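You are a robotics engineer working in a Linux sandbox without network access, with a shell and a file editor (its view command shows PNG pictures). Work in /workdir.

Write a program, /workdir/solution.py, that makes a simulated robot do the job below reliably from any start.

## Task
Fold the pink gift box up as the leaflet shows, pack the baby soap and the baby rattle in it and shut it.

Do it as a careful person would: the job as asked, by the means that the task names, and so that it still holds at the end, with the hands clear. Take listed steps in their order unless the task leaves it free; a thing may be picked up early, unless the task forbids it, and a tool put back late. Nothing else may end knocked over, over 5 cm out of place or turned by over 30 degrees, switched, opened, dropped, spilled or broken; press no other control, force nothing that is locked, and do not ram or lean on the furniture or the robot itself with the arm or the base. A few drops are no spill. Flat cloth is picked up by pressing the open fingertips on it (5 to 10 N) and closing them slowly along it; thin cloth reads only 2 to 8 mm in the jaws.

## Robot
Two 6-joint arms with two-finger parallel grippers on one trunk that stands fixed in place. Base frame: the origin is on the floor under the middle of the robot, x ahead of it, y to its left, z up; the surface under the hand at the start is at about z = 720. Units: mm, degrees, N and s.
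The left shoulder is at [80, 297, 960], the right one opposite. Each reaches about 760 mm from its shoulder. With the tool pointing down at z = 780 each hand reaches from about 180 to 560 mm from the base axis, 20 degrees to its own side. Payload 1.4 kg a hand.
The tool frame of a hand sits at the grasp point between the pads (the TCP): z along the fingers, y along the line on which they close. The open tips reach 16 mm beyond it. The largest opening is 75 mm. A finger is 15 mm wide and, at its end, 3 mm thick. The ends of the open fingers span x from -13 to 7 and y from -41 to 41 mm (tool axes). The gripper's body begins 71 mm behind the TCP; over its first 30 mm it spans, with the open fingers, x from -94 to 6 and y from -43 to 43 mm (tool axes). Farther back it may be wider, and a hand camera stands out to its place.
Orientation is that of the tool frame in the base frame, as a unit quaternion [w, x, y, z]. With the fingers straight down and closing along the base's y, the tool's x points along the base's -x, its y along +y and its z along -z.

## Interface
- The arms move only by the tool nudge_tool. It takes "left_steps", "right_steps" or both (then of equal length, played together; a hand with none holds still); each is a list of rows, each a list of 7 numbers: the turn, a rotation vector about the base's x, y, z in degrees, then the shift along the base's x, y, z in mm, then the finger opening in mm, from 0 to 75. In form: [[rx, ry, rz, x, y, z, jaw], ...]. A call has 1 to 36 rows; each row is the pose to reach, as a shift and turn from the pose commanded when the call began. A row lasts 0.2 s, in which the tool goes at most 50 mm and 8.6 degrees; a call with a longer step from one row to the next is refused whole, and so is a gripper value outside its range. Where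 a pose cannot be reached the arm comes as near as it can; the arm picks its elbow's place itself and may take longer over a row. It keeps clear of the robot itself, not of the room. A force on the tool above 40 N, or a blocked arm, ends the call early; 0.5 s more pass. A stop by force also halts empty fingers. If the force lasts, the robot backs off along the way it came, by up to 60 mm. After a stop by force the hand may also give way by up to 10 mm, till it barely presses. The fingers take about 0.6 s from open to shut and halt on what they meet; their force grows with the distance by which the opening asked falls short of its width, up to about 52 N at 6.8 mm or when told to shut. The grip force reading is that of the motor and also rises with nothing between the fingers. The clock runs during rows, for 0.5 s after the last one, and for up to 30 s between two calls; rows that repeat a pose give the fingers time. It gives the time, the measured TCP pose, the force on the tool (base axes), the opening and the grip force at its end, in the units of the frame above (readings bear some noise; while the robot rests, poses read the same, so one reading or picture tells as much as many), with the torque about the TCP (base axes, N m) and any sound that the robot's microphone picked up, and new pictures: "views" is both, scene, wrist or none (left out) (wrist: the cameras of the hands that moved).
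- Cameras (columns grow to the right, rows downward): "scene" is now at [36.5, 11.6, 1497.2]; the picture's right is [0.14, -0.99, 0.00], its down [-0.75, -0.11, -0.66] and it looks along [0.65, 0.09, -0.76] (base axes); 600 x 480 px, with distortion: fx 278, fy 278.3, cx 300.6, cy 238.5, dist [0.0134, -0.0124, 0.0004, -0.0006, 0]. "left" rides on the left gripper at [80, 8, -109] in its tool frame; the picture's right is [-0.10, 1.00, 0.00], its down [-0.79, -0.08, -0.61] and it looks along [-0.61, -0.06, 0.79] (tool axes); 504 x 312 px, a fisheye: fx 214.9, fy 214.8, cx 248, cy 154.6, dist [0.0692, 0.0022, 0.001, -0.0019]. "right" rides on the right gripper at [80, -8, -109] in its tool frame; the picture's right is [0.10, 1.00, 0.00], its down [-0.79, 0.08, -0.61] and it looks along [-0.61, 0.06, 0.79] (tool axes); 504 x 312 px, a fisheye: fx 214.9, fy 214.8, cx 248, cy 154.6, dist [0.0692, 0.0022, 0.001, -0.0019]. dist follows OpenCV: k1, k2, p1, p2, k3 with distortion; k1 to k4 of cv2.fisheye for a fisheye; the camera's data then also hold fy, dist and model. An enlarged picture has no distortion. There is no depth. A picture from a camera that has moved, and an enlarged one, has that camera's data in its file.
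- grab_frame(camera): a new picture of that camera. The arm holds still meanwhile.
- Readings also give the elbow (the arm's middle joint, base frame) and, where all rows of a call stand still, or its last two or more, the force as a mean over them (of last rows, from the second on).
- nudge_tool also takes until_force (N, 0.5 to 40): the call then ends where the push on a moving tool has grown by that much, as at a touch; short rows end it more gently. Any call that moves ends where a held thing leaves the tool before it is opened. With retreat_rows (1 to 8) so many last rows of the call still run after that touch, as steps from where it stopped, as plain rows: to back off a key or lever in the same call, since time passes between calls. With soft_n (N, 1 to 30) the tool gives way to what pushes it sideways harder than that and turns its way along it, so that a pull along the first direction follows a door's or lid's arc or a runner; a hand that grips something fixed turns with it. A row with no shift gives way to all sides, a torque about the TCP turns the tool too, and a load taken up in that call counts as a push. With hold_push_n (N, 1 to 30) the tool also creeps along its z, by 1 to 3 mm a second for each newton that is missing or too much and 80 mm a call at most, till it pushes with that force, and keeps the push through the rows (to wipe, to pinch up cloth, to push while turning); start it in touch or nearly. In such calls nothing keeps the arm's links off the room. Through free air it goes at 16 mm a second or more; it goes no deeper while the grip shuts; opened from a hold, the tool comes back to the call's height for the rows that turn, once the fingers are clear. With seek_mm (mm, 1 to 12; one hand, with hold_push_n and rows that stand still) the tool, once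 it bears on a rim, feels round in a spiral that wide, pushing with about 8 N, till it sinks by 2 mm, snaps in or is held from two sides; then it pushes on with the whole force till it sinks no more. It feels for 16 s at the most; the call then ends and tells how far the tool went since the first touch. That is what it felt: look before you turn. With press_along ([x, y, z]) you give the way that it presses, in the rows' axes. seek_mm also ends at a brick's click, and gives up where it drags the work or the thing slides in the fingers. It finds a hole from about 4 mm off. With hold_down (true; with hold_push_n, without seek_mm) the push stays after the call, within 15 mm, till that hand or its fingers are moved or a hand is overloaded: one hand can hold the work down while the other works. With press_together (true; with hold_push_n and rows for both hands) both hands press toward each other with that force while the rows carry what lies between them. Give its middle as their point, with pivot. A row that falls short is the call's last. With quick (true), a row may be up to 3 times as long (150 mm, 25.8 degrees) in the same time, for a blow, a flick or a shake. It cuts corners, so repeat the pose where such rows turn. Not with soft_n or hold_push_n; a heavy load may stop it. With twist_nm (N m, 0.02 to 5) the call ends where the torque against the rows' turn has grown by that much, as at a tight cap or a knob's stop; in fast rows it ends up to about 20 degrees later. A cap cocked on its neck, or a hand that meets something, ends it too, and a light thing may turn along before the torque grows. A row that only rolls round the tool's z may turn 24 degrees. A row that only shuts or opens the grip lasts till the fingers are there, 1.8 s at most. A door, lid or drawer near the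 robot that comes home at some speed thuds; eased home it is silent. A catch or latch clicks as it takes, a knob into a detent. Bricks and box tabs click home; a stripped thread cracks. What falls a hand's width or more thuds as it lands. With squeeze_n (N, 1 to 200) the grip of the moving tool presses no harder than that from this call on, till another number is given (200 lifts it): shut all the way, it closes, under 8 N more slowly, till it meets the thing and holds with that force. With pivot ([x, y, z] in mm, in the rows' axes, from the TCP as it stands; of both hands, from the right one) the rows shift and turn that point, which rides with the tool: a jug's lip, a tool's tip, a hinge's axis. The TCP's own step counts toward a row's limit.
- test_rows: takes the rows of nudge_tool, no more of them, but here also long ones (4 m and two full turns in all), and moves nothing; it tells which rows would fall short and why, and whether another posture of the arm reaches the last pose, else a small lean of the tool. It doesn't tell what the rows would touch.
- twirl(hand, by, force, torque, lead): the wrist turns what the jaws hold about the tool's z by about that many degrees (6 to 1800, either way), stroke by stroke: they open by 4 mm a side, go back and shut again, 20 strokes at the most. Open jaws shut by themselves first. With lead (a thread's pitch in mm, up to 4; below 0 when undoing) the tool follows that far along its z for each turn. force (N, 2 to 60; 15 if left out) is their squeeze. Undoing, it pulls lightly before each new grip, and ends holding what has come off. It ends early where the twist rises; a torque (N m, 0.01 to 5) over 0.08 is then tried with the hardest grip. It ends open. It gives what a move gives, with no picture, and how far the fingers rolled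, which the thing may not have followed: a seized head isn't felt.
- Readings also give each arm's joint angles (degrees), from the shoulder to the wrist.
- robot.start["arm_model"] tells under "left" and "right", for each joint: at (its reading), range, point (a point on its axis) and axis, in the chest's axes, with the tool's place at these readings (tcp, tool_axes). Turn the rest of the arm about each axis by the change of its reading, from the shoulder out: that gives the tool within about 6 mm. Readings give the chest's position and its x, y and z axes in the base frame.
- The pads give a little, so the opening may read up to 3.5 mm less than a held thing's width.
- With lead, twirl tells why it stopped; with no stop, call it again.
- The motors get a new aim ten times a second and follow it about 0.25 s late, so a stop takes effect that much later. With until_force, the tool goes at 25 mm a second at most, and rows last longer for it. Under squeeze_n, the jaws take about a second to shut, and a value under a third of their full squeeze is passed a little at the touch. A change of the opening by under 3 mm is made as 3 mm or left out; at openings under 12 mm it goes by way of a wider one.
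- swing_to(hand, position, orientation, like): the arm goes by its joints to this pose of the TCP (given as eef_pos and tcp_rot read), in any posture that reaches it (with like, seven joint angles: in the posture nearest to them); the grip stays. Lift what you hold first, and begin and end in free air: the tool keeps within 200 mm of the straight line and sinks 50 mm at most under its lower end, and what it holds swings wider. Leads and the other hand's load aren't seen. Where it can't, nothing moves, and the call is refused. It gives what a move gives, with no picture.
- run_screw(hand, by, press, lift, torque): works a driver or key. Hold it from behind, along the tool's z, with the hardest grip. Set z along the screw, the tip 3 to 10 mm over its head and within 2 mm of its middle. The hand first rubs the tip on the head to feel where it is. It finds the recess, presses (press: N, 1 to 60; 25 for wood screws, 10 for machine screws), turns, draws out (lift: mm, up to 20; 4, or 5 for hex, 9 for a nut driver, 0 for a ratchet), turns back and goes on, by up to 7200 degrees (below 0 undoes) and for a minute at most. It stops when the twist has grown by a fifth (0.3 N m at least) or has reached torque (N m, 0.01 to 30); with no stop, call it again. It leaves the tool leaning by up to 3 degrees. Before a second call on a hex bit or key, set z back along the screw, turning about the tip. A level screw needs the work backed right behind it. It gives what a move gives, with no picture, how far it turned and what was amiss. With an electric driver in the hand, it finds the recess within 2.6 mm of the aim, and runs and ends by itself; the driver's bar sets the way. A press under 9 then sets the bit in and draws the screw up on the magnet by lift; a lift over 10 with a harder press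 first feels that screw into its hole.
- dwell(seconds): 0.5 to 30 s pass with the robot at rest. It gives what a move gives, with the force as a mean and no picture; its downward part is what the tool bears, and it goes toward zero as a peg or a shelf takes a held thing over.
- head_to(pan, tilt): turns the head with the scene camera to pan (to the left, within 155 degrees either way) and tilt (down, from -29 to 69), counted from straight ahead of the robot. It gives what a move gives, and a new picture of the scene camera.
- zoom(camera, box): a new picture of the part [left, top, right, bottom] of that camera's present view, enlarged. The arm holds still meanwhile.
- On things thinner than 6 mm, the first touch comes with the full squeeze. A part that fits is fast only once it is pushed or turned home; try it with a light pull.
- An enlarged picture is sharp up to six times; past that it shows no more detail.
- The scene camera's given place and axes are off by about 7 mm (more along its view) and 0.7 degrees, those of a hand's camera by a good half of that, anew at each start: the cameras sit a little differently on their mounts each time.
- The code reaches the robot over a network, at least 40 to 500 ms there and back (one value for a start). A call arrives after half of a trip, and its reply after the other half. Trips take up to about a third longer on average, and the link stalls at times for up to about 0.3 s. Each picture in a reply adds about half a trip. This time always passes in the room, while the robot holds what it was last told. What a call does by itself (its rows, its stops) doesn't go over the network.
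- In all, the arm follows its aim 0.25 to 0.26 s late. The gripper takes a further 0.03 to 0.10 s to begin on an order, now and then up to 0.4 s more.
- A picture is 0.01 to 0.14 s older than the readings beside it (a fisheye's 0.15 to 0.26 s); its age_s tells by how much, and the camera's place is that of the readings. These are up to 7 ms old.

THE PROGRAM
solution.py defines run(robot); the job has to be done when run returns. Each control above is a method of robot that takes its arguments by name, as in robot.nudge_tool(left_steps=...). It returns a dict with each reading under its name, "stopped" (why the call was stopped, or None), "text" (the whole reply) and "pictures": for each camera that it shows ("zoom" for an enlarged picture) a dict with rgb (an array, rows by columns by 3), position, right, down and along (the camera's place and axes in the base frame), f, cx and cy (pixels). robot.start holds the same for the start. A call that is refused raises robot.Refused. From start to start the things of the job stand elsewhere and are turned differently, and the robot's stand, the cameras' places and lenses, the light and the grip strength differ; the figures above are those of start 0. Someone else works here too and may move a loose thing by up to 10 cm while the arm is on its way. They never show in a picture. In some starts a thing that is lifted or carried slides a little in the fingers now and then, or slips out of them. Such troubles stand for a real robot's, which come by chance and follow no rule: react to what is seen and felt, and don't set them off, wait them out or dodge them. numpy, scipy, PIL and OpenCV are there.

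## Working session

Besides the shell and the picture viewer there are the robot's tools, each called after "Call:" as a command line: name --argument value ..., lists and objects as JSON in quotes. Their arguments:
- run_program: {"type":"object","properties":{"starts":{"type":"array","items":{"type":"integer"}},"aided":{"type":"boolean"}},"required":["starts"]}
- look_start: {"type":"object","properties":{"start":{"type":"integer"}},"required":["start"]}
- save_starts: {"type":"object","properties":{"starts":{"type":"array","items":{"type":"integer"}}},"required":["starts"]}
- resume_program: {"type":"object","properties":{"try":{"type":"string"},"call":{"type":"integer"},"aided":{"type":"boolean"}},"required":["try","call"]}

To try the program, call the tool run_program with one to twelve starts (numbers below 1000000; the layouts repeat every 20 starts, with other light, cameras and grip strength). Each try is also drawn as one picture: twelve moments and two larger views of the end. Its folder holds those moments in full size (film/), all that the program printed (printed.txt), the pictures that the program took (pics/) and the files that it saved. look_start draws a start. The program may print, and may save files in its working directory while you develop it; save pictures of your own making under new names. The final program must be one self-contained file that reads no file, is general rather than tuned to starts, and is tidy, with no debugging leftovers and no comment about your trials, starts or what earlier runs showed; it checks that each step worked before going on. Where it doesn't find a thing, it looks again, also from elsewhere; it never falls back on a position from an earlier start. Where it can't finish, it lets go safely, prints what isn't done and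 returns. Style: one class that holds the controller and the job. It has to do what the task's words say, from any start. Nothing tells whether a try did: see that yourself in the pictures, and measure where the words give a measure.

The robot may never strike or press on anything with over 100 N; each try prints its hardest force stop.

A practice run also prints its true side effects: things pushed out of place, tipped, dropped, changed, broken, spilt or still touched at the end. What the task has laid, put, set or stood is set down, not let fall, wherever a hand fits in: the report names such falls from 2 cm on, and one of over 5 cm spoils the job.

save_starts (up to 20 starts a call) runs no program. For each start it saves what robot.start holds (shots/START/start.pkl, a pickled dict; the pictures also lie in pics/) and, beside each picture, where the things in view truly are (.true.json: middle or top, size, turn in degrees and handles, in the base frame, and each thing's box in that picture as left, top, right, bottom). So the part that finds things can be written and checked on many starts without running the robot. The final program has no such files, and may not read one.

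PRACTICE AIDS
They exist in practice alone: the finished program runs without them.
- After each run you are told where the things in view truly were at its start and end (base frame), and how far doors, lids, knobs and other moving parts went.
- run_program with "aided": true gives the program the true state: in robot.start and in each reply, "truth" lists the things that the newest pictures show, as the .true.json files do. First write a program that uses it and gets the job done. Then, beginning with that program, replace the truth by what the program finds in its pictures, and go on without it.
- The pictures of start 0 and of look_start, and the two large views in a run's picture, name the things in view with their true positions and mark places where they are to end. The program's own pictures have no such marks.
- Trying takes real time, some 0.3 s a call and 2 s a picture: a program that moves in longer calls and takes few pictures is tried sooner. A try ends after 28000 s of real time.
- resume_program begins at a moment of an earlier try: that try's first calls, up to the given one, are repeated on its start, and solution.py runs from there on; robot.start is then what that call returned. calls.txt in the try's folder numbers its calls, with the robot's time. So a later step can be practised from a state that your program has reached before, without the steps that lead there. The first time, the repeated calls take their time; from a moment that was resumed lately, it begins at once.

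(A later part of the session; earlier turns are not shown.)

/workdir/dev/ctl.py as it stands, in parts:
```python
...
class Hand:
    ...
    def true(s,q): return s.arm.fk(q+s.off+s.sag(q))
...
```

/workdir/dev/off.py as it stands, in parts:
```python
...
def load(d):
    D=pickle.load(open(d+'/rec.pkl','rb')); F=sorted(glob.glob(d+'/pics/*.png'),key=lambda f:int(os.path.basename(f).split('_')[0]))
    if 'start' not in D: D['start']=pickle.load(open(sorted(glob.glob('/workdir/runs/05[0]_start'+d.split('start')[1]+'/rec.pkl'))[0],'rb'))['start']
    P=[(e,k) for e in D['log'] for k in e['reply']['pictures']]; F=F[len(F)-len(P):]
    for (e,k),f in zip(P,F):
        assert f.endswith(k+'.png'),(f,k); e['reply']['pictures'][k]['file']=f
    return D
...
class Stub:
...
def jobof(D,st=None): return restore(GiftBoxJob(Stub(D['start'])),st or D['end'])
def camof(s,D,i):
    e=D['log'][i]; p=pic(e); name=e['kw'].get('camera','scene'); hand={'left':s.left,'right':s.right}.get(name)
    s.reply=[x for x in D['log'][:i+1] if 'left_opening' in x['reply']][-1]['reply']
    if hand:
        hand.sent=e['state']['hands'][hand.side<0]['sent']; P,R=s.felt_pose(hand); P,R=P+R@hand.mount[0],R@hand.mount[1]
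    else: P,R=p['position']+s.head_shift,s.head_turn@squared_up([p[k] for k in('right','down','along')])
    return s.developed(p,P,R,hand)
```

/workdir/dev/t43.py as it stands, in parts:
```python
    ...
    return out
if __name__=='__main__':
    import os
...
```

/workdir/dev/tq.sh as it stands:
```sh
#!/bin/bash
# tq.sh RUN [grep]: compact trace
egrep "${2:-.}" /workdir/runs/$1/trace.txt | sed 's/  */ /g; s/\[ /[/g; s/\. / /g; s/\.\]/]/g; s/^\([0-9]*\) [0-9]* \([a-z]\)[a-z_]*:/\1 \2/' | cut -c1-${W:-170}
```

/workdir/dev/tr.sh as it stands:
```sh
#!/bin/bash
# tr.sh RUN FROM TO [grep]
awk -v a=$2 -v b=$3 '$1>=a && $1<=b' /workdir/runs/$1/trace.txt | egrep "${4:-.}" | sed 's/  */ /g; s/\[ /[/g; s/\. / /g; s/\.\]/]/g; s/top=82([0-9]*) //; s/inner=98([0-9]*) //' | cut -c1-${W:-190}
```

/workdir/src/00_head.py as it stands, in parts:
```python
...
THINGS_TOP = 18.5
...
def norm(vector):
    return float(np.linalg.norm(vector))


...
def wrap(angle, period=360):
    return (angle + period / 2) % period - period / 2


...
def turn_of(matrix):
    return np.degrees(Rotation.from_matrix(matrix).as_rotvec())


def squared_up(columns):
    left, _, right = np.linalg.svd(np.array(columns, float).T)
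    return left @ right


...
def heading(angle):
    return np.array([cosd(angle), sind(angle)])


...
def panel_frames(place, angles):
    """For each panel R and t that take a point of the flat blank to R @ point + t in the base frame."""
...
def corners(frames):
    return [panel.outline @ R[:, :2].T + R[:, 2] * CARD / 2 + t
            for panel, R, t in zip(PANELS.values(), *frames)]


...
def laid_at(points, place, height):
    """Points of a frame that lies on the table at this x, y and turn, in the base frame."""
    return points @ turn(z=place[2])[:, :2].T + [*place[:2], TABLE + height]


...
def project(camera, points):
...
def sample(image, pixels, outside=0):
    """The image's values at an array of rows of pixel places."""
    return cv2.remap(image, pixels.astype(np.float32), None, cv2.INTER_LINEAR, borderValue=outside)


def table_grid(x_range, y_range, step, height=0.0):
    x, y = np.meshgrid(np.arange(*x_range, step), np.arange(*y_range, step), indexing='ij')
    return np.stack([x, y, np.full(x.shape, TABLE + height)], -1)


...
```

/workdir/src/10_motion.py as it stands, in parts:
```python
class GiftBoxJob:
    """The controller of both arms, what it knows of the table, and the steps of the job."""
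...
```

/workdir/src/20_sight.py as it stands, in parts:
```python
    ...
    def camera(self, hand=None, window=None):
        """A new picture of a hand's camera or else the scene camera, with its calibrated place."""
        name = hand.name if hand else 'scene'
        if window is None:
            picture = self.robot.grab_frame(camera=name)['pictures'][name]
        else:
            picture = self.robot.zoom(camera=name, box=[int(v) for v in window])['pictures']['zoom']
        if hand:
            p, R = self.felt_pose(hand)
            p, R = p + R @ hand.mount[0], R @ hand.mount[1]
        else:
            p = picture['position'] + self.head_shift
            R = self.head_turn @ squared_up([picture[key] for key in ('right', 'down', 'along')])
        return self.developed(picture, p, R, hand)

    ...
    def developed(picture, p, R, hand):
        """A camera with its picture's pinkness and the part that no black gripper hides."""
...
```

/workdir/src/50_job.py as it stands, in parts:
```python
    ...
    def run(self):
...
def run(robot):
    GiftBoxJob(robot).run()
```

```bash
cd /workdir && W=190 dev/tr.sh 050_start13 755 840; echo; W=190 dev/tr.sh 050_start1 716 770 'FIND|PLAN|touch_down|put_down'
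```

```text
756 LOOK fold_back:1533 [1] err [2 0.4 0.7] back=41(44) lid=5(1) 
758 LOOK pack:1539 [1] err [1.9 0.1 0.7] 
759 FIND locate:1231 baby soap scene True [381.5 386 88 ] err [-2 -2.3 -1 ] true [401 388 729 89 0]
760 FIND locate:1231 baby rattle scene True [623 -390 109] err [3.7 2 -5 ] true [644 -381 729 114 0]
760 PLAN baby soap (50, array([-2.5, -14.8, 24 ]), array([-0.8, -14.9, -88.8]), array([412.7, 59.1, 360.7]), array([0 , 0 , 77.5]))
761 1369 pick_up:1304 l [2 -365 138][4 -290 127] j75 g0 F[-1 0 2] [376 41 -180] 
762 1370 pick_up:1305 l [0 -365 119][1 -290 107] j75 g0 F[0 0 3] [376 41 -180] 
764 FIND pick_up:1307 baby soap left True [382.5 388 89 ] err [-1 -0.3 0 ] true [401 388 729 89 0]
765 1373 pick_up:1310 l [-21 -381 73][-20 -306 61] j75 g0 F[4 1 1] [376 41 -180] 
766 1375 touch_down:1295 l [-20 -383 17][-19 -307 6] j75 g0 F[1 0 2] [376 41 -180] 
767 1376 touch_down:1296 l [-19 -382 12][-19 -308 1] j74 g0 F[1 0 13] [376 41 -180] 
768 1378 pick_up:1314 l [-19 -383 11][-19 -307 1] j75 g0 F[1 0 -2] [376 41 -180] 
769 1381 pick_up:1315 l [-20 -371 10][-20 -319 3] j51 g7 F[0 0 1] [376 41 -180] 
770 1382 pick_up:1316 l [-20 -371 10][-20 -319 3] j51 g7 F[-1 -1 0] [376 41 -180] 
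771 1384 pick_up:1319 l [-25 -372 24][-25 -320 17] j51 g7 F[1 0 -4] [376 41 -180] 
772 1386 pick_up:1320 l [-26 -371 87][-26 -319 79] j51 g8 F[1 0 -4] [376 41 -180] 
773 1390 put_down:1330 l [-57 0 86][-5 2 78] j51 g7 F[5 -5 0] [376 41 -180] 
774 1392 touch_down:1295 l [-54 -2 18][-2 -1 11] j51 g7 F[-1 0 1] [376 41 -180] 
775 1394 touch_down:1296 l [-53 -1 13][-1 0 6] j51 g7 F[0 0 9] [376 41 -180] 
776 1395 put_down:1333 l [-55 -2 14][-3 -1 7] j51 g8 F[3 -2 5] [376 41 -180] 
777 1397 put_down:1335 l [-60 -2 14][3 -1 5] j62 g0 F[1 -2 3] [376 41 -180] 
778 1399 put_down:1336 l [-65 1 35][-3 3 26] j62 g0 F[1 0 -1] [376 41 -180] 
779 1401 put_down:1337 l [-66 2 90][-4 4 80] j62 g0 F[1 0 -3] [376 41 -180] 
780 1404 carry:1346 l [81 -421 205][83 -344 204] j75 g0 F[-3 -1 1] [376 41 -180] 
782 LOOK pack:1539 [1] err [1.9 0.2 0.7] 
783 FIND locate:1231 baby soap scene True [407.7 54.1 1 ] err [3.3 -0.4 -1 ] true [405 37 732 2 0]
784 FIND locate:1231 baby rattle scene True [623 -390 109] err [3.7 2 -5 ] true [644 -381 729 114 0]
784 PLAN baby rattle None
785 PLAN baby rattle (52, array([0 , 6 , 19.6]), array([-17.3, -17.3, -88.8]), array([370., -391., 90]), array([0., 0., 32]))
786 1411 pick_up:1304 r [-1 409 133][-23 482 132] j75 g0 F[0 1 1] [376 41 -180] 
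787 1415 pick_up:1305 r [-193 415 108][-216 488 109] j75 g0 F[8 -1 -1] [376 41 -180] 
789 FIND pick_up:1307 baby rattle right True [622 -391 114] err [2.7 1 0 ] true [644 -381 729 114 0]
790 1418 pick_up:1310 r [-233 407 77][-262 477 79] j75 g0 F[3 1 2] [376 41 -180] 
791 1420 touch_down:1295 r [-214 400 5][-244 470 4] j75 g0 F[5 -1 1] [376 41 -180] 
792 1421 touch_down:1296 r [-213 399 3][-244 469 1] j75 g0 F[9 -2 12] [376 41 -180] 
793 1423 pick_up:1314 r [-215 399 1][-246 469 0] j75 g0 F[-4 1 -2] [376 41 -180] 
794 1426 pick_up:1315 r [-224 410 1][-244 457 1] j50 g9 F[-3 1 -1] [376 41 -180] 
795 1427 pick_up:1316 r [-224 410 1][-244 457 1] j50 g9 F[-4 0 0] [376 41 -180] 
796 1429 pick_up:1319 r [-226 410 11][-246 457 11] j50 g8 F[0 0 -3] [376 41 -180] 
797 1430 pick_up:1320 r [-229 410 31][-250 457 31] j50 g9 F[0 0 -2] [376 41 -180] 
798 1435 put_down:1330 r [21 403 34][21 453 34] j49 g15 F[-2 0 -3] [376 41 -180] 
799 1436 touch_down:1295 r [22 403 10][23 453 9] j49 g15 F[-1 0 2] [376 41 -180] 
800 1438 touch_down:1296 r [22 403 5][23 453 4] j49 g15 F[2 -1 12] [376 41 -180] 
801 1439 put_down:1333 r [22 403 5][22 453 4] j49 g16 F[3 -1 11] [376 41 -180] 
802 1441 put_down:1335 r [21 395 4][22 460 3] j64 g0 F[2 -1 12] [376 41 -180] 
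803 1443 put_down:1336 r [9 399 29][10 465 29] j64 g0 F[0 -2 -3] [376 41 -180] 
804 1445 put_down:1337 r [9 402 75][11 467 75] j64 g0 F[-1 -1 -4] [376 41 -180] 
805 1448 carry:1346 r [92 422 206][93 498 207] j75 g0 F[1 -1 -2] [376 41 -180] 
807 LOOK pack:1539 [1] err [1.9 0.2 0.7] 
808 FIND locate:1231 baby soap scene True [406.7 55.1 2 ] err [2.3 0.6 0 ] true [405 37 732 2 0]
809 FIND locate:1231 baby rattle scene True [370 -386 86] err [4 1.1 -2 ] true [393 -388 729 88 0]
809 PLAN baby rattle (52, array([-2.1, -1.4, 23.3]), array([8.3, -4.3, -54.9]), array([337.7, 61.7, 380.7]), array([0 , 0 , 186.5]))
810 1454 pick_up:1304 r [32 397 198][-4 463 186] j75 g0 F[5 -1 -1] [376 41 -180] 
811 1455 pick_up:1305 r [35 396 199][-3 461 187] j75 g0 F[6 0 -2] [376 41 -180] 
813 FIND pick_up:1307 baby rattle right True [368 -386 87] err [2 1.1 -1 ] true [393 -388 729 88 0]
814 1459 pick_up:1310 r [41 395 73][3 460 60] j75 g0 F[0 1 2] [376 41 -180] 
815 1461 touch_down:1295 r [40 395 20][1 459 7] j75 g0 F[-1 2 2] [376 41 -180] 
816 1462 touch_down:1296 r [37 397 13][-2 461 2] j75 g0 F[4 -1 13] [376 41 -180] 
817 1464 pick_up:1314 r [41 396 14][3 460 1] j75 g0 F[1 0 -2] [376 41 -180] 
818 1467 pick_up:1315 r [33 407 13][7 450 5] j50 g12 F[-1 0 0] [376 41 -180] 
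819 1468 pick_up:1316 r [33 407 13][7 450 5] j50 g11 F[-1 0 0] [376 41 -180] 
820 1470 pick_up:1319 r [30 407 26][4 451 18] j50 g11 F[0 -1 -3] [376 41 -180] 
821 1474 pick_up:1320 r [27 408 195][0 451 188] j50 g11 F[1 0 -2] [376 41 -180] 
822 1480 put_down:1330 r [28 -37 195][56 6 188] j50 g11 F[5 5 -2] [376 41 -180] 
823 1484 touch_down:1295 r [29 -35 18][58 7 11] j50 g11 F[-1 0 2] [376 41 -180] 
824 1485 touch_down:1296 r [28 -36 15][57 6 7] j50 g10 F[0 0 11] [376 41 -180] 
825 1486 put_down:1333 r [28 -36 14][57 5 7] j50 g11 F[-1 1 -2] [376 41 -180] 
826 1489 put_down:1335 r [23 -41 15][61 11 6] j64 g0 F[1 2 -1] [376 41 -180] 
827 1491 put_down:1336 r [20 -44 35][57 8 26] j64 g0 F[1 0 -1] [376 41 -180] 
828 1493 put_down:1337 r [19 -47 195][56 5 184] j64 g0 F[1 1 -2] [376 41 -180] 
829 1498 carry:1346 r [92 419 206][95 495 207] j75 g0 F[-4 0 1] [376 41 -180] 
831 LOOK pack:1539 [1] err [1.9 0.2 0.7] 
832 FIND locate:1231 baby soap scene True [407.7 54.1 1 ] err [3.3 -0.4 -1 ] true [405 37 732 2 0]
833 FIND locate:1231 baby rattle scene True [342.7 51.7 19 ] err [2 0 1] true [349 26 732 18 0]
833 PLAN baby rattle (52, array([-2.1, -1.4, 23.3]), array([8.3, -4.3, -54.9]), array([337.7, 61.7, 380.7]), array([0 , 0 , 77.5]))
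834 1506 pick_up:1304 r [30 -18 141][73 44 131] j75 g0 F[5 5 0] [431 152 147] flap=75.5 back=36.4 eBL=84.5 eBR=84.2 
835 1508 pick_up:1305 r [31 -18 121][76 43 112] j75 g1 F[1 0 3] [442 164 145] flap=74.6 lid=-0.8 back=30.4 eBR=83 
837 FIND pick_up:1307 baby rattle right False [342.7 51.7 19 ] err true [410 168 732 -17 0]
838 1514 carry:1346 r [91 421 204][94 497 205] j75 g0 F[-4 1 1] [443 165 146] flap=60.8 

720 FIND locate:1231 baby soap scene True [373.5 389 88 ] err [-4 -0.6 0 ] true [395 389 729 88 0]
721 FIND locate:1231 baby rattle scene True [388 -406 -87] err [4 4.5 4 ] true [357 -410 729 -91 0]
721 PLAN baby soap (50, array([-2.5, -14.8, 24 ]), array([-0.8, -14.9, -88.8]), array([415.2, 58.5, 359 ]), array([0 , 0 , 77.5]))
725 FIND pick_up:1307 baby soap left True [373.5 391 88 ] err [-4 1.4 0 ] true [395 389 729 88 0]
727 1248 touch_down:1295 l [1 -385 18][0 -310 6] j75 g0 F[0 0 1] [379 39 178] 
728 1250 touch_down:1296 l [2 -385 11][1 -310 1] j75 g0 F[0 -1 14] [379 39 178] 
734 1263 put_down:1330 l [-57 -2 86][-6 0 79] j51 g7 F[5 -3 0] [379 39 178] 
735 1265 touch_down:1295 l [-55 -2 17][-3 -1 10] j51 g6 F[0 0 1] [379 39 178] 
736 1267 touch_down:1296 l [-55 -1 15][-3 1 8] j51 g6 F[2 -1 10] [379 39 178] 
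737 1268 put_down:1333 l [-57 -2 14][-5 -1 7] j51 g7 F[1 -1 -1] [379 39 178] 
738 1270 put_down:1335 l [-62 -2 15][1 -1 6] j62 g0 F[-1 -1 -1] [379 39 178] 
739 1271 put_down:1336 l [-64 -1 35][-1 1 26] j62 g0 F[1 0 -1] [379 39 178] 
740 1273 put_down:1337 l [-66 1 88][-4 3 78] j62 g0 F[1 -1 -2] [379 39 178] 
744 FIND locate:1231 baby soap scene True [411.2 54.5 -1 ] err [2.2 3 -1 ] true [409 34 732 0 0]
745 FIND locate:1231 baby rattle scene True [388 -407 -89] err [4 3.5 2 ] true [357 -410 729 -91 0]
745 PLAN baby rattle (14, array([-0 , -50.8, 19.3]), array([7.9, -7.9, 89.8]), array([340.3, 63.4, 379 ]), array([0 , 0 , 191.8]))
749 FIND pick_up:1307 baby rattle right True [388 -406 -89] err [4 4.5 2 ] true [357 -410 729 -91 0]
751 1286 touch_down:1295 r [39 424 7][38 465 7] j40 g0 F[0 0 2] [379 39 178] 
752 1287 touch_down:1296 r [40 425 2][38 466 2] j40 g0 F[0 -2 17] [379 39 178] 
758 1301 put_down:1330 r [33 24 193][18 18 193] j15 g9 F[5 3 -2] [379 39 178] 
759 1306 touch_down:1295 r [39 26 10][24 21 10] j15 g9 F[0 -1 2] [379 39 178] 
760 1307 touch_down:1296 r [39 26 6][24 21 6] j15 g8 F[0 -1 8] [379 39 178] 
761 1308 put_down:1333 r [38 27 6][23 21 6] j15 g9 F[-1 -2 -1] [379 39 178] 
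762 1310 put_down:1335 r [43 29 6][17 20 6] j26 g0 F[0 1 -1] [379 39 178] 
763 1312 put_down:1336 r [40 28 27][14 19 27] j26 g0 F[1 0 -2] [379 39 178] 
764 1315 put_down:1337 r [36 25 192][11 16 192] j26 g0 F[0 -1 -2] [379 39 178] 
768 FIND locate:1231 baby soap scene True [411.2 54.5 -1 ] err [2.2 3 -1 ] true [409 34 732 0 0]
769 FIND locate:1231 baby rattle scene True [331.3 68.4 21 ] err [1.1 0.8 2 ] true [339 42 732 19 0]
```

```bash
cd /workdir && W=170 dev/tq.sh 050_start6 'FIND|TROUBLE' | head -20; ls dev/*.py | tr '\n' ' '; ls shots | tr '\n' ' '; python3 - <<'E'
import cv2,numpy as np
a=cv2.imread('/workdir/runs/050_start6/pics/048_zoom.png'); b=cv2.imread('/workdir/runs/050_start6/pics/055_left.png')
b=cv2.resize(b,(int(b.shape[1]*a.shape[0]/b.shape[0]),a.shape[0]))
cv2.imwrite('/workdir/dev/o.png',np.hstack([a,b])); print(a.shape)
E
```

```text
41 FIND locate:1231 baby soap scene True [596 83 -104] err [44.5 -95.6 -16 ] true [534 178 729 -88 0]
46 FIND pick_up:1307 baby soap left False [596 83 -104] err true [534 178 729 -88 0]
48 FIND locate:1231 baby soap scene True [596 83 -104] err [44.5 -95.6 -16 ] true [534 178 729 -88 0]
53 FIND pick_up:1307 baby soap left False [596 83 -104] err true [534 178 729 -88 0]
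55 FIND locate:1231 baby soap scene True [596 83 -104] err [44.5 -95.6 -16 ] true [534 178 729 -88 0]
60 FIND pick_up:1307 baby soap left False [596 83 -104] err true [534 178 729 -88 0]
62 FIND locate:1231 baby soap scene True [596 83 -104] err [44.5 -95.6 -16 ] true [534 178 729 -88 0]
67 FIND pick_up:1307 baby soap left False [596 83 -104] err true [534 178 729 -88 0]
69 FIND locate:1231 baby soap scene True [596 83 -104] err [44.5 -95.6 -16 ] true [534 178 729 -88 0]
74 FIND pick_up:1307 baby soap left False [596 83 -104] err true [534 178 729 -88 0]
75 TROUBLE RuntimeError('the baby soap is still in the way') ['make_room:1460']
80 FIND locate:1231 baby soap scene True [596 83 -104] err [44.5 -95.6 -16 ] true [534 178 729 -88 0]
85 FIND pick_up:1307 baby soap left False [596 83 -104] err true [534 178 729 -88 0]
87 FIND locate:1231 baby soap scene True [596 83 -104] err [44.5 -95.6 -16 ] true [534 178 729 -88 0]
92 FIND pick_up:1307 baby soap left False [596 83 -104] err true [534 178 729 -88 0]
94 FIND locate:1231 baby soap scene True [596 83 -104] err [44.5 -95.6 -16 ] true [534 178 729 -88 0]
99 FIND pick_up:1307 baby soap left False [596 83 -104] err true [534 178 729 -88 0]
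101 FIND locate:1231 baby soap scene True [596 83 -104] err [44.5 -95.6 -16 ] true [534 178 729 -88 0]
106 FIND pick_up:1307 baby soap left False [596 83 -104] err true [534 178 729 -88 0]
108 FIND locate:1231 baby soap scene True [596 82 -105] err [44.5 -96.6 -17 ] true [534 178 729 -88 0]
dev/aid.py dev/base.py dev/clear.py dev/ctl.py dev/ctl3.py dev/dry.py dev/dry2.py dev/dry3.py dev/e1.py dev/e10.py dev/e11.py dev/e12.py dev/e13.py dev/e14.py dev/e15.py dev/e16.py dev/e17.py dev/e18.py dev/e19.py dev/e2.py dev/e20.py dev/e3.py dev/e4.py dev/e5.py dev/e6.py dev/e7.py dev/e8.py dev/e9.py dev/ed1.py dev/fit0.py dev/j1.py dev/j2.py dev/j3.py dev/j4.py dev/lag.py dev/mkres.py dev/mkres2.py dev/model.py dev/mont.py dev/off.py dev/prim.py dev/prim2.py dev/prim3.py dev/prim4.py dev/prim5.py dev/prim6.py dev/prim7.py dev/prim8.py dev/rec.py dev/res.py dev/show.py dev/st0.py dev/stub.py dev/sub.py dev/t1.py dev/t10.py dev/t11.py dev/t12.py dev/t13.py dev/t14.py dev/t15.py dev/t16.py dev/t17.py dev/t18.py dev/t19.py dev/t2.py dev/t20.py dev/t21.py dev/t22.py dev/t23.py dev/t24.py dev/t25.py dev/t26.py dev/t3.py dev/t30.py dev/t31.py dev/t32.py dev/t33.py dev/t34.py dev/t35.py dev/t36.py dev/t37.py dev/t4.py dev/t40.py dev/t41.py dev/t42.py dev/t43.py dev/t44.py dev/t5.py dev/t6.py dev/t7.py dev/t8.py dev/t9.py dev/tips.py dev/trace.py 0 1 10 11 12 13 14 15 16 17 18 19 2 3 4 5 6 7 8 9 (479, 600, 3)
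```

View /workdir/dev/o.png

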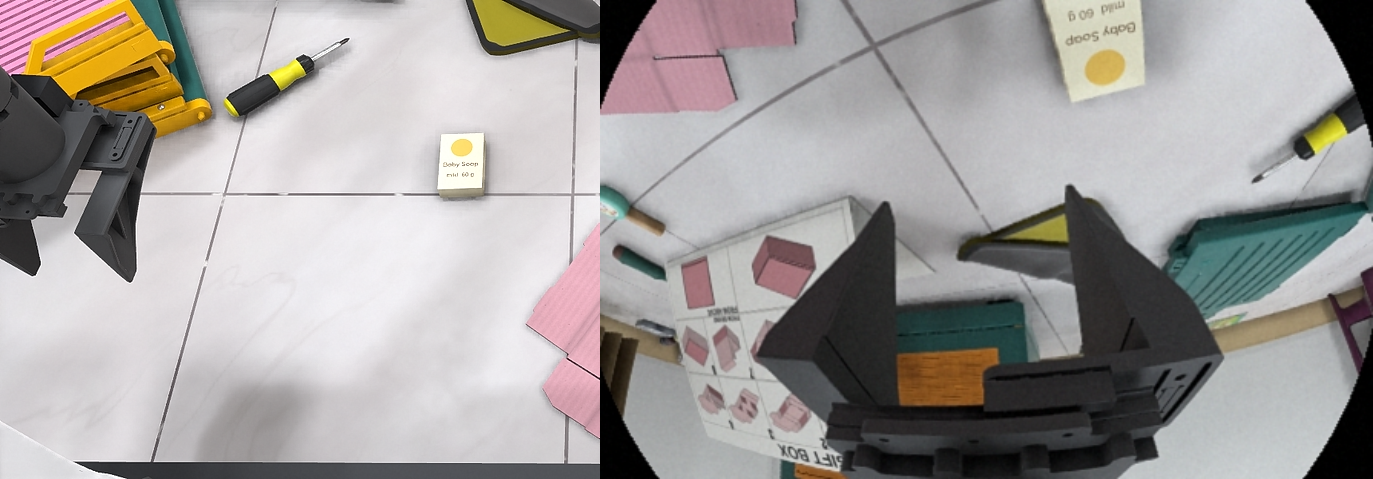

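```bash
cd /workdir && for d in runs/0[45]*; do n=$(ls $d/pics 2>/dev/null | wc -l); [ $n -gt 20 ] && echo -n "$(basename $d):$n "; done; echo; grep -l find_thing dev/t*.py; df -h . | tail -1
```

```text
050_start1:462 050_start11:394 050_start13:492 050_start14:366 050_start16:568 050_start17:484 050_start19:372 050_start6:190 
dev/t35.py
dev/t36.py
dev/trace.py
/dev/vda        252G  2.7G   79G   4% /
```

```bash
cd /workdir && cat dev/t35.py; ls shots/6 shots/6/pics; python3 -c "
import json;d=json.load(open('/workdir/shots/6/pics/000_scene.true.json'));print(str(d)[:1500])"; ls runs | tr '\n' ' '
```

```text
from off import *
import time
for st in (0,4,8,13,15):
    D=load(f'runs/043_start{st}'); s=jobof(D); I=[i for i,e in enumerate(D['log']) if e['reply']['pictures']][-6:]
    for k in range(6):
        th=s.things[k//3]; cam=camof(s,D,I[k]); t=D['log'][I[k]]['true'][th.name[5:]]; off=(17.5,27)[k//3]
        m=laid_at(np.array([0,off]),(t[0],t[1],t[3]),0)[:2]; t0=time.time(); th.dbg=[0]
        ok=s.find_thing(cam,th,m+10,70); o=s.things[1-k//3]
        print(st,th.name,k%3,ok,wrap(th.place-[*m,t[3]]),np.array(th.dbg),('false',np.array(o.dbg)) if s.find_thing(cam,o,m,270) else '',round(time.time()-t0,2))
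shots/6:
pics
start.pkl

shots/6/pics:
000_left.json
000_left.png
000_left.true.json
000_right.json
000_right.png
000_right.true.json
000_scene.json
000_scene.png
000_scene.true.json
{'time_s': 0.0, 'things': [{'name': 'pink gift box', 'centre': [310.0, -97.0, 721.0], 'size': [173.0, 133.0, 3.0], 'yaw': 147.0, 'tilt': 0, 'foot_top_z': [720.0, 723.0], 'box': [280, 234, 342, 300]}, {'name': 'baby soap', 'centre': [534.0, 178.0, 729.0], 'size': [50.0, 76.0, 19.0], 'yaw': -88.0, 'tilt': 0, 'foot_top_z': [720.0, 739.0], 'box': [201, 204, 221, 231]}, {'name': 'pink gift box inside', 'top': [309.0, -99.0, 723.0], 'size': [146.0, 96.0], 'yaw': 147.0}, {'name': 'baby rattle', 'centre': [501.0, -343.0, 729.0], 'size': [52.0, 106.0, 18.0], 'yaw': 97.0, 'tilt': 0, 'foot_top_z': [720.0, 738.0], 'box': [367, 194, 382, 209]}, {'name': 'pink gift box left back ear', 'centre': [354.0, -236.0, 721.0], 'handles': [[333.0, -250.0, 721.0]], 'moves': 'turns', 'axis': [-0.84, 0.55, 0.0], 'pivot': [371.0, -212.0, 721.0], 'now': 0.0, 'shut_open': [90.0, 0.0], 'box': [341, 233, 364, 252]}, {'name': 'pink gift box left lid wing', 'centre': [294.0, -307.0, 721.0], 'handles': [[302.0, -327.0, 721.0]], 'moves': 'turns', 'axis': [-0.55, -0.84, 0.0], 'pivot': [280.0, -294.0, 721.0], 'now': 0.0, 'shut_open': [90.0, 0.0], 'box': [361, 247, 398, 266]}, {'name': 'pink gift box back wall', 'centre': [259.0, -175.0, 721.0], 'moves': 'turns', 'axis': [-0.84, 0.55, 0.0], 'pivot': [273.0, -153.0, 721.0], 'now': -0.0, 'shut_open': [90.0, 0.0], 'box': [325, 247, 360, 302]}, {'name': 'pink gift box lid', 'centre': [211.0, -249.0, 721.0], 'moves': 'turns', 'axis': [-0.84, 0.55, 0.0], 'pivot': [244.0
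002_start0 003_start0 004_start0 004_start3 005_start0 006_start0 007_start9 008_start0 009_start0 010_start0 011_start0 012_start0 013_start0 014_start0 015_start0 016_start0 017_start0 018_start0 019_start0 020_start0 021_start0 022_start0 023_start0 024_start0 025_start0 026_start0 027_start0 028_start0 029_start0 030_start0 031_start0 032_start0 033_start0 034_start0 035_start0 036_start0 037_start0 038_start0 039_start0 040_start0 041_start0 043_start0 043_start13 043_start15 043_start4 043_start8 044_start0 044_start13 044_start15 044_start4 044_start8 044_start9 045_start0 045_start13 045_start15 045_start8 046_start0 046_start13 046_start15 046_start8 047_start0 047_start13 047_start15 047_start8 048_start0 048_start13 048_start15 048_start8 049_start13 049_start19 049_start4 049_start9 050_start1 050_start11 050_start13 050_start14 050_start16 050_start17 050_start19 050_start6 051_start17 052_start17 053_start17 054_start17 055_start17 056_start17 057_start17 
```

```bash
cd /workdir && cat > dev/t45.py <<'E'
import sys,json; sys.path.insert(0,'/workdir/dev')
from off import *
from multiprocessing import Pool
def cands(camera,thing,middle,reach):
    grid = table_grid(*np.add.outer(middle, [-reach, reach]), 1, THINGS_TOP)
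    pixels = project(camera, grid); rgb = sample(camera.rgb, pixels)
    tint = thing.tint(*np.moveaxis(rgb, 2, 0)) / (rgb.max(2) + 1)
    tint[(sample(camera.clear, pixels) < 0.99)|(rgb.max(2)<DARK*np.percentile(camera.rgb,85))] = np.nan
    inner, outer = (np.array([np.roll(tint, np.round(radius * heading(angle)).astype(int), (0, 1)) for angle in range(0, 360, 20)]) for radius in thing.mark + np.array([-2.5, 2.5]))
    contrast = np.sort(np.nan_to_num(inner - outer), 0)[2:9].mean(0)
    peaks=np.argwhere((contrast==cv2.dilate(contrast,np.ones((31,31),np.uint8)))&(contrast>0.05))
    probes = thing.outline[:, 1:3] + np.array([-2, 2])[:, None, None] * thing.outline[:, 5:]
    out=[]
    for pk in sorted(map(tuple,peaks),key=lambda p:-contrast[p])[:5]:
        x,y,_=grid[pk]
        def support(yaw):
            pixels = project(camera, laid_at(probes, (x, y, yaw), thing.rim))
            inside, outside = sample(camera.rgb, pixels)
            step = np.linalg.norm(inside - outside, axis=1) / (np.linalg.norm(inside, axis=1) + 1)
            return np.mean(np.tanh(step / 0.15) * sample(camera.clear, pixels).min(0))
        yaw=max(range(-180,180,2),key=support); out.append((x,y,yaw,contrast[pk],support(yaw)))
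    return out
DARK=float(sys.argv[1])
def rep(tag,cam,th,t,mid,reach):
    m=laid_at(np.array([0,17.5 if 'soap' in th.name else 27]),(t[0],t[1],t[3]),0)[:2]
    C=cands(cam,th,mid,reach); T=[c for c in C if norm(np.array(c[:2])-m)<22]; F=[c for c in C if c not in T]
    return f"{tag} {th.name[5:8]} T "+' '.join(f'{c[3]:.2f}/{c[4]:.2f}/{wrap(c[2]-t[3]):.0f}' for c in T[:1])+' F '+' '.join(f'{c[3]:.2f}/{c[4]:.2f}' for c in F if c[3]>.09)
def one(run):
    out=[]
    if isinstance(run,int):
        st=pickle.load(open(f'shots/{run}/start.pkl','rb')); s=GiftBoxJob(Stub(st)); p=st['pictures']['scene']
        cam=s.developed(p,np.array(p['position']),squared_up([p[k] for k in('right','down','along')]),None); cam.rgb=p['rgb'].astype(np.float32)
        T={t['name']:t for t in json.load(open(f'shots/{run}/pics/000_scene.true.json'))['things']}
        return [' | '.join(rep(f's{run}',cam,th,[*T[th.name]['centre'],T[th.name]['yaw']],(490,200*th.hand.side),330) for th in s.things if th.name in T)]
    D=load('runs/'+run); L=D['log']; seen=set()
    for i,e in enumerate(L):
        if e['call'] in('zoom','grab_frame') and (e['where'][-3:-2]==['locate'] or e['where'][-2:-1]==['pick_up']):
            s=jobof(D,e['state']); cam=camof(s,D,i)
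            for th in s.things:
                t=e['true'].get(th.name[5:])
                if t is None: continue
                px=project(cam,np.array(t[:3])); key=(th.name,*np.round(np.array(t[:2])/30),bool(cam.hand))
                if key in seen or not(30<px[0]<cam.pink.shape[1]-30 and 30<px[1]<cam.pink.shape[0]-30) or cam.hand not in(None,th.hand): continue
                seen.add(key); out.append(rep(f"{run[9:]}:{i}{'H' if cam.hand else ''}",cam,th,t,np.array(t[:2]),270))
    return [' | '.join(out)]
if __name__=='__main__':
    for o in Pool(2).map(one,[f'050_start{k}' for k in(1,6,11,13,14,16,17,19)]+list(range(20))): print('\n'.join(o))
E
time OMP_NUM_THREADS=1 python3 dev/t45.py 0.4
```

```text
1:40 soa T 0.23/0.93/0 F  | 1:45H soa T 0.30/0.93/0 F  | 1:62 soa T 0.30/0.93/0 F  | 1:63 rat T 0.26/0.81/-8 F  | 1:68H rat T 0.24/0.71/2 F  | 1:85 rat T 0.30/0.70/3 F  | 1:724H soa T 0.24/0.88/0 F  | 1:743 soa T 0.27/1.00/0 F  | 1:748H rat T 0.22/0.71/1 F  | 1:767 rat T 0.23/0.80/1 F 
6:40 soa T  F 0.25/0.88
11:40 soa T 0.27/0.88/1 F  | 11:45H soa T 0.23/0.81/1 F  | 11:62 soa T 0.35/0.86/0 F  | 11:63 rat T 0.25/0.72/8 F 
13:40 soa T 0.23/0.87/-1 F  | 13:45H soa T 0.25/0.83/1 F  | 13:62 soa T 0.33/0.91/-1 F  | 13:63 rat T 0.29/0.76/-4 F  | 13:763H soa T 0.18/0.90/-1 F  | 13:782 soa T 0.27/1.00/0 F  | 13:788H rat T 0.32/0.73/0 F  | 13:808 rat T 0.35/0.82/-2 F  | 13:812H rat T 0.30/0.69/0 F  | 13:831 rat T 0.36/0.73/2 F  | 13:836H rat T 0.25/0.79/5 F 
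14:40 soa T 0.26/0.96/0 F  | 14:45H soa T 0.26/0.92/0 F  | 14:62 soa T 0.33/0.95/-2 F  | 14:63 rat T 0.33/0.78/2 F 
16:40 soa T 0.25/0.62/1 F  | 16:41 rat T 0.30/0.75/-2 F  | 16:46H rat T 0.31/0.72/0 F  | 16:63 rat T 0.36/0.82/-2 F  | 16:819H soa T 0.20/0.77/1 F  | 16:838 soa T 0.34/1.00/1 F  | 16:843H rat T 0.27/0.77/0 F  | 16:862 rat T 0.32/0.66/2 F  | 16:867H rat T 0.27/0.84/2 F  | 16:873 soa T 0.34/0.99/-1 F  | 16:873 rat T 0.33/0.66/2 F  | 16:885 soa T 0.24/1.00/-1 F  | 16:885 rat T 0.27/0.85/2 F 
17:40 soa T 0.26/0.92/0 F  | 17:45H soa T 0.22/0.83/0 F  | 17:62 soa T 0.32/0.91/2 F  | 17:63 rat T 0.30/0.76/-8 F  | 17:68H rat T 0.27/0.72/2 F  | 17:85 rat T 0.36/0.70/3 F 
19:40 soa T 0.24/0.93/-1 F  | 19:45H soa T 0.28/0.88/-1 F  | 19:62 soa T 0.33/0.95/-1 F  | 19:63 rat T 0.27/0.82/9 F 
s0 soa T 0.11/0.54/-1 F  | s0 rat T 0.07/0.63/4 F 
s1 soa T  F 0.13/0.80 | s1 rat T 0.05/0.74/-6 F 
s2 soa T 0.15/0.82/0 F  | s2 rat T 0.13/0.66/3 F 
s3 soa T  F  | s3 rat T  F 
s4 soa T 0.17/0.87/0 F  | s4 rat T 0.17/0.73/2 F 
s5 soa T 0.13/0.79/0 F  | s5 rat T 0.13/0.60/4 F 
s6 soa T 0.15/0.77/0 F  | s6 rat T  F 
s7 soa T 0.19/0.71/-3 F  | s7 rat T 0.09/0.60/-7 F 
s8 soa T 0.11/0.76/1 F  | s8 rat T 0.09/0.61/5 F 
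s9 soa T 0.11/0.64/1 F  | s9 rat T 0.09/0.63/-5 F 
s10 soa T 0.14/0.80/0 F  | s10 rat T 0.11/0.63/4 F 
s11 soa T 0.15/0.62/3 F  | s11 rat T  F 
s12 soa T 0.16/0.86/1 F  | s12 rat T 0.17/0.72/-3 F 
s13 soa T 0.14/0.75/-1 F  | s13 rat T  F 0.12/0.65
s14 soa T 0.18/0.91/0 F  | s14 rat T 0.17/0.69/4 F 
s15 soa T 0.11/0.58/0 F  | s15 rat T 0.08/0.69/-5 F 
s16 soa T 0.12/0.49/3 F  | s16 rat T 0.17/0.68/-4 F 
s17 soa T 0.14/0.51/2 F  | s17 rat T 0.14/0.70/-6 F 
s18 soa T 0.15/0.89/-1 F  | s18 rat T 0.13/0.65/3 F 
s19 soa T 0.17/0.88/-1 F  | s19 rat T 0.06/0.51/-41 F 
real	0m8.333s
user	0m13.900s
sys	0m1.715s
```

```bash
cd /workdir && python3 - <<'E'
import sys; sys.path.insert(0,'/workdir/dev')
from off import *
D=load('runs/050_start6'); L=D['log']
s=jobof(D,L[40]['state']); cam=camof(s,D,40)
print(project(cam,np.array([[596,83,738.5],[551,179,738.5]])), s.head_shift, turn_of(s.head_turn), s.place, L[40]['true']['place'])
for i in range(0,41):
    e=L[i]; st=e['state']; print(i,e['call'],e['where'][-2:],st['place'],st['head_shift'],turn_of(st['head_turn'])) if i==0 or not np.array_equal(st['place'],L[i-1]['state']['place']) and norm(st['place']-(L[i-1]['state']['place'] if L[i-1]['state']['place'] is not None else 0))>.5 else 0
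print([ (h.name,h.error.round(1)) for h in s.hands],[len(v) for v in D['views']])
ims=[]
for i in range(3,8):
    if L[i]['reply']['pictures'] and L[i]['call']!='head_to':
        st=L[i+1]['state']; s=jobof(D,st); c=camof(s,D,i); im=np.ascontiguousarray(c.lens['rgb']).copy()
        for pts in corners(panel_frames(s.place,s.angles)): cv2.polylines(im,[np.round(project(c,pts)).astype(np.int32)],True,(0,0,255),1)
        ims.append(cv2.resize(im,(600,480)))
cv2.imwrite('dev/o.png',np.hstack(ims)[...,::-1])
E
```

```text
[[461.09 147.2 ]
 [386.41 197.3 ]] [ 1.29 82.12 -0.01] [ -0.04  -0.09 -16.58] [308.54 -98.35 146.67] [310. -97. 147.]
0 swing_to ['park', 'swing'] None [0. 0. 0.] [0. 0. 0.]
7 zoom ['close_up', 'camera'] [342. -92. 162.] [0. 0. 0.] [0. 0. 0.]
8 nudge_tool ['play', 'send'] [346.5  -91.71 163.24] [-0.4  -0.03 -0.01] [-0.03 -0.1  -0.01]
12 nudge_tool ['play', 'send'] [366.   -97.78 162.6 ] [20.13 -2.49 -0.01] [-0.03 -0.1  -0.65]
16 nudge_tool ['play', 'send'] [ 329.9  -101.88  150.96] [ 9.92 56.73 -0.01] [ -0.04  -0.09 -12.28]
28 nudge_tool ['play', 'send'] [310.92 -98.65 147.47] [ 1.16 77.79 -0.01] [ -0.04  -0.09 -15.77]
32 nudge_tool ['play', 'send'] [308.9  -98.76 146.77] [ 1.34 81.21 -0.01] [ -0.04  -0.09 -16.48]
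40 zoom ['close_up', 'camera'] [308.54 -98.35 146.67] [ 1.29 82.12 -0.01] [ -0.04  -0.09 -16.58]
[('left', array([-0.7, -0.2, -0.1,  0.9, -4.3,  0.6,  6.5,  5.1, -4.3, -0.3, -0.2,  0.2])), ('right', array([-0.4, -0.1,  0.3, -0. , -0.6, -1.3,  2.1,  2.2,  1.5, -0. ,  0.1, -0.1]))] [4, 4]
```

View /workdir/dev/o.png

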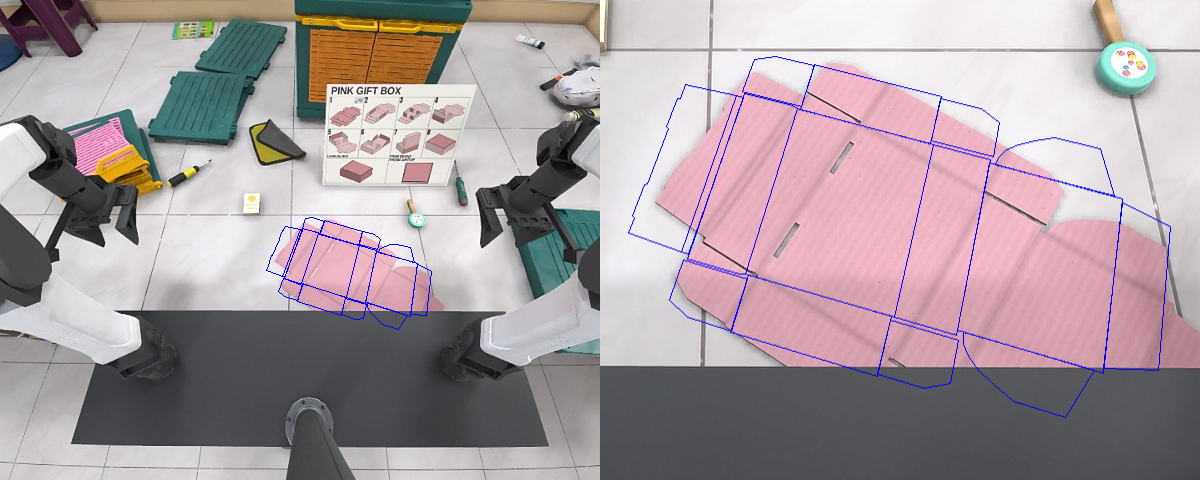

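Call:
save_starts --starts '[26,46,66,86,21,22,23,24,25,27,28,29,30,31,32,33,34,35,36,37]'

```text
shots/26: start.pkl, pics/000_scene.true.json, pics/000_right.true.json, pics/000_left.true.json
shots/46: start.pkl, pics/000_scene.true.json, pics/000_right.true.json, pics/000_left.true.json
shots/66: start.pkl, pics/000_scene.true.json, pics/000_right.true.json, pics/000_left.true.json
shots/86: start.pkl, pics/000_scene.true.json, pics/000_right.true.json, pics/000_left.true.json
shots/21: start.pkl, pics/000_scene.true.json, pics/000_right.true.json, pics/000_left.true.json
shots/22: start.pkl, pics/000_scene.true.json, pics/000_right.true.json, pics/000_left.true.json
shots/23: start.pkl, pics/000_scene.true.json, pics/000_right.true.json, pics/000_left.true.json
shots/24: start.pkl, pics/000_scene.true.json, pics/000_right.true.json, pics/000_left.true.json
shots/25: start.pkl, pics/000_scene.true.json, pics/000_right.true.json, pics/000_left.true.json
shots/27: start.pkl, pics/000_scene.true.json, pics/000_right.true.json, pics/000_left.true.json
shots/28: start.pkl, pics/000_scene.true.json, pics/000_right.true.json, pics/000_left.true.json
shots/29: start.pkl, pics/000_scene.true.json, pics/000_right.true.json, pics/000_left.true.json
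shots/30: start.pkl, pics/000_scene.true.json, pics/000_right.true.json, pics/000_left.true.json
shots/31: start.pkl, pics/000_scene.true.json, pics/000_right.true.json, pics/000_left.true.json
shots/32: start.pkl, pics/000_scene.true.json, pics/000_right.true.json, pics/000_left.true.json
shots/33: start.pkl, pics/000_scene.true.json, pics/000_right.true.json, pics/000_left.true.json
shots/34: start.pkl, pics/000_scene.true.json, pics/000_right.true.json, pics/000_left.true.json
shots/35: start.pkl, pics/000_scene.true.json, pics/000_right.true.json, pics/000_left.true.json
shots/36: start.pkl, pics/000_scene.true.json, pics/000_right.true.json, pics/000_left.true.json
shots/37: start.pkl, pics/000_scene.true.json, pics/000_right.true.json, pics/000_left.true.json
```

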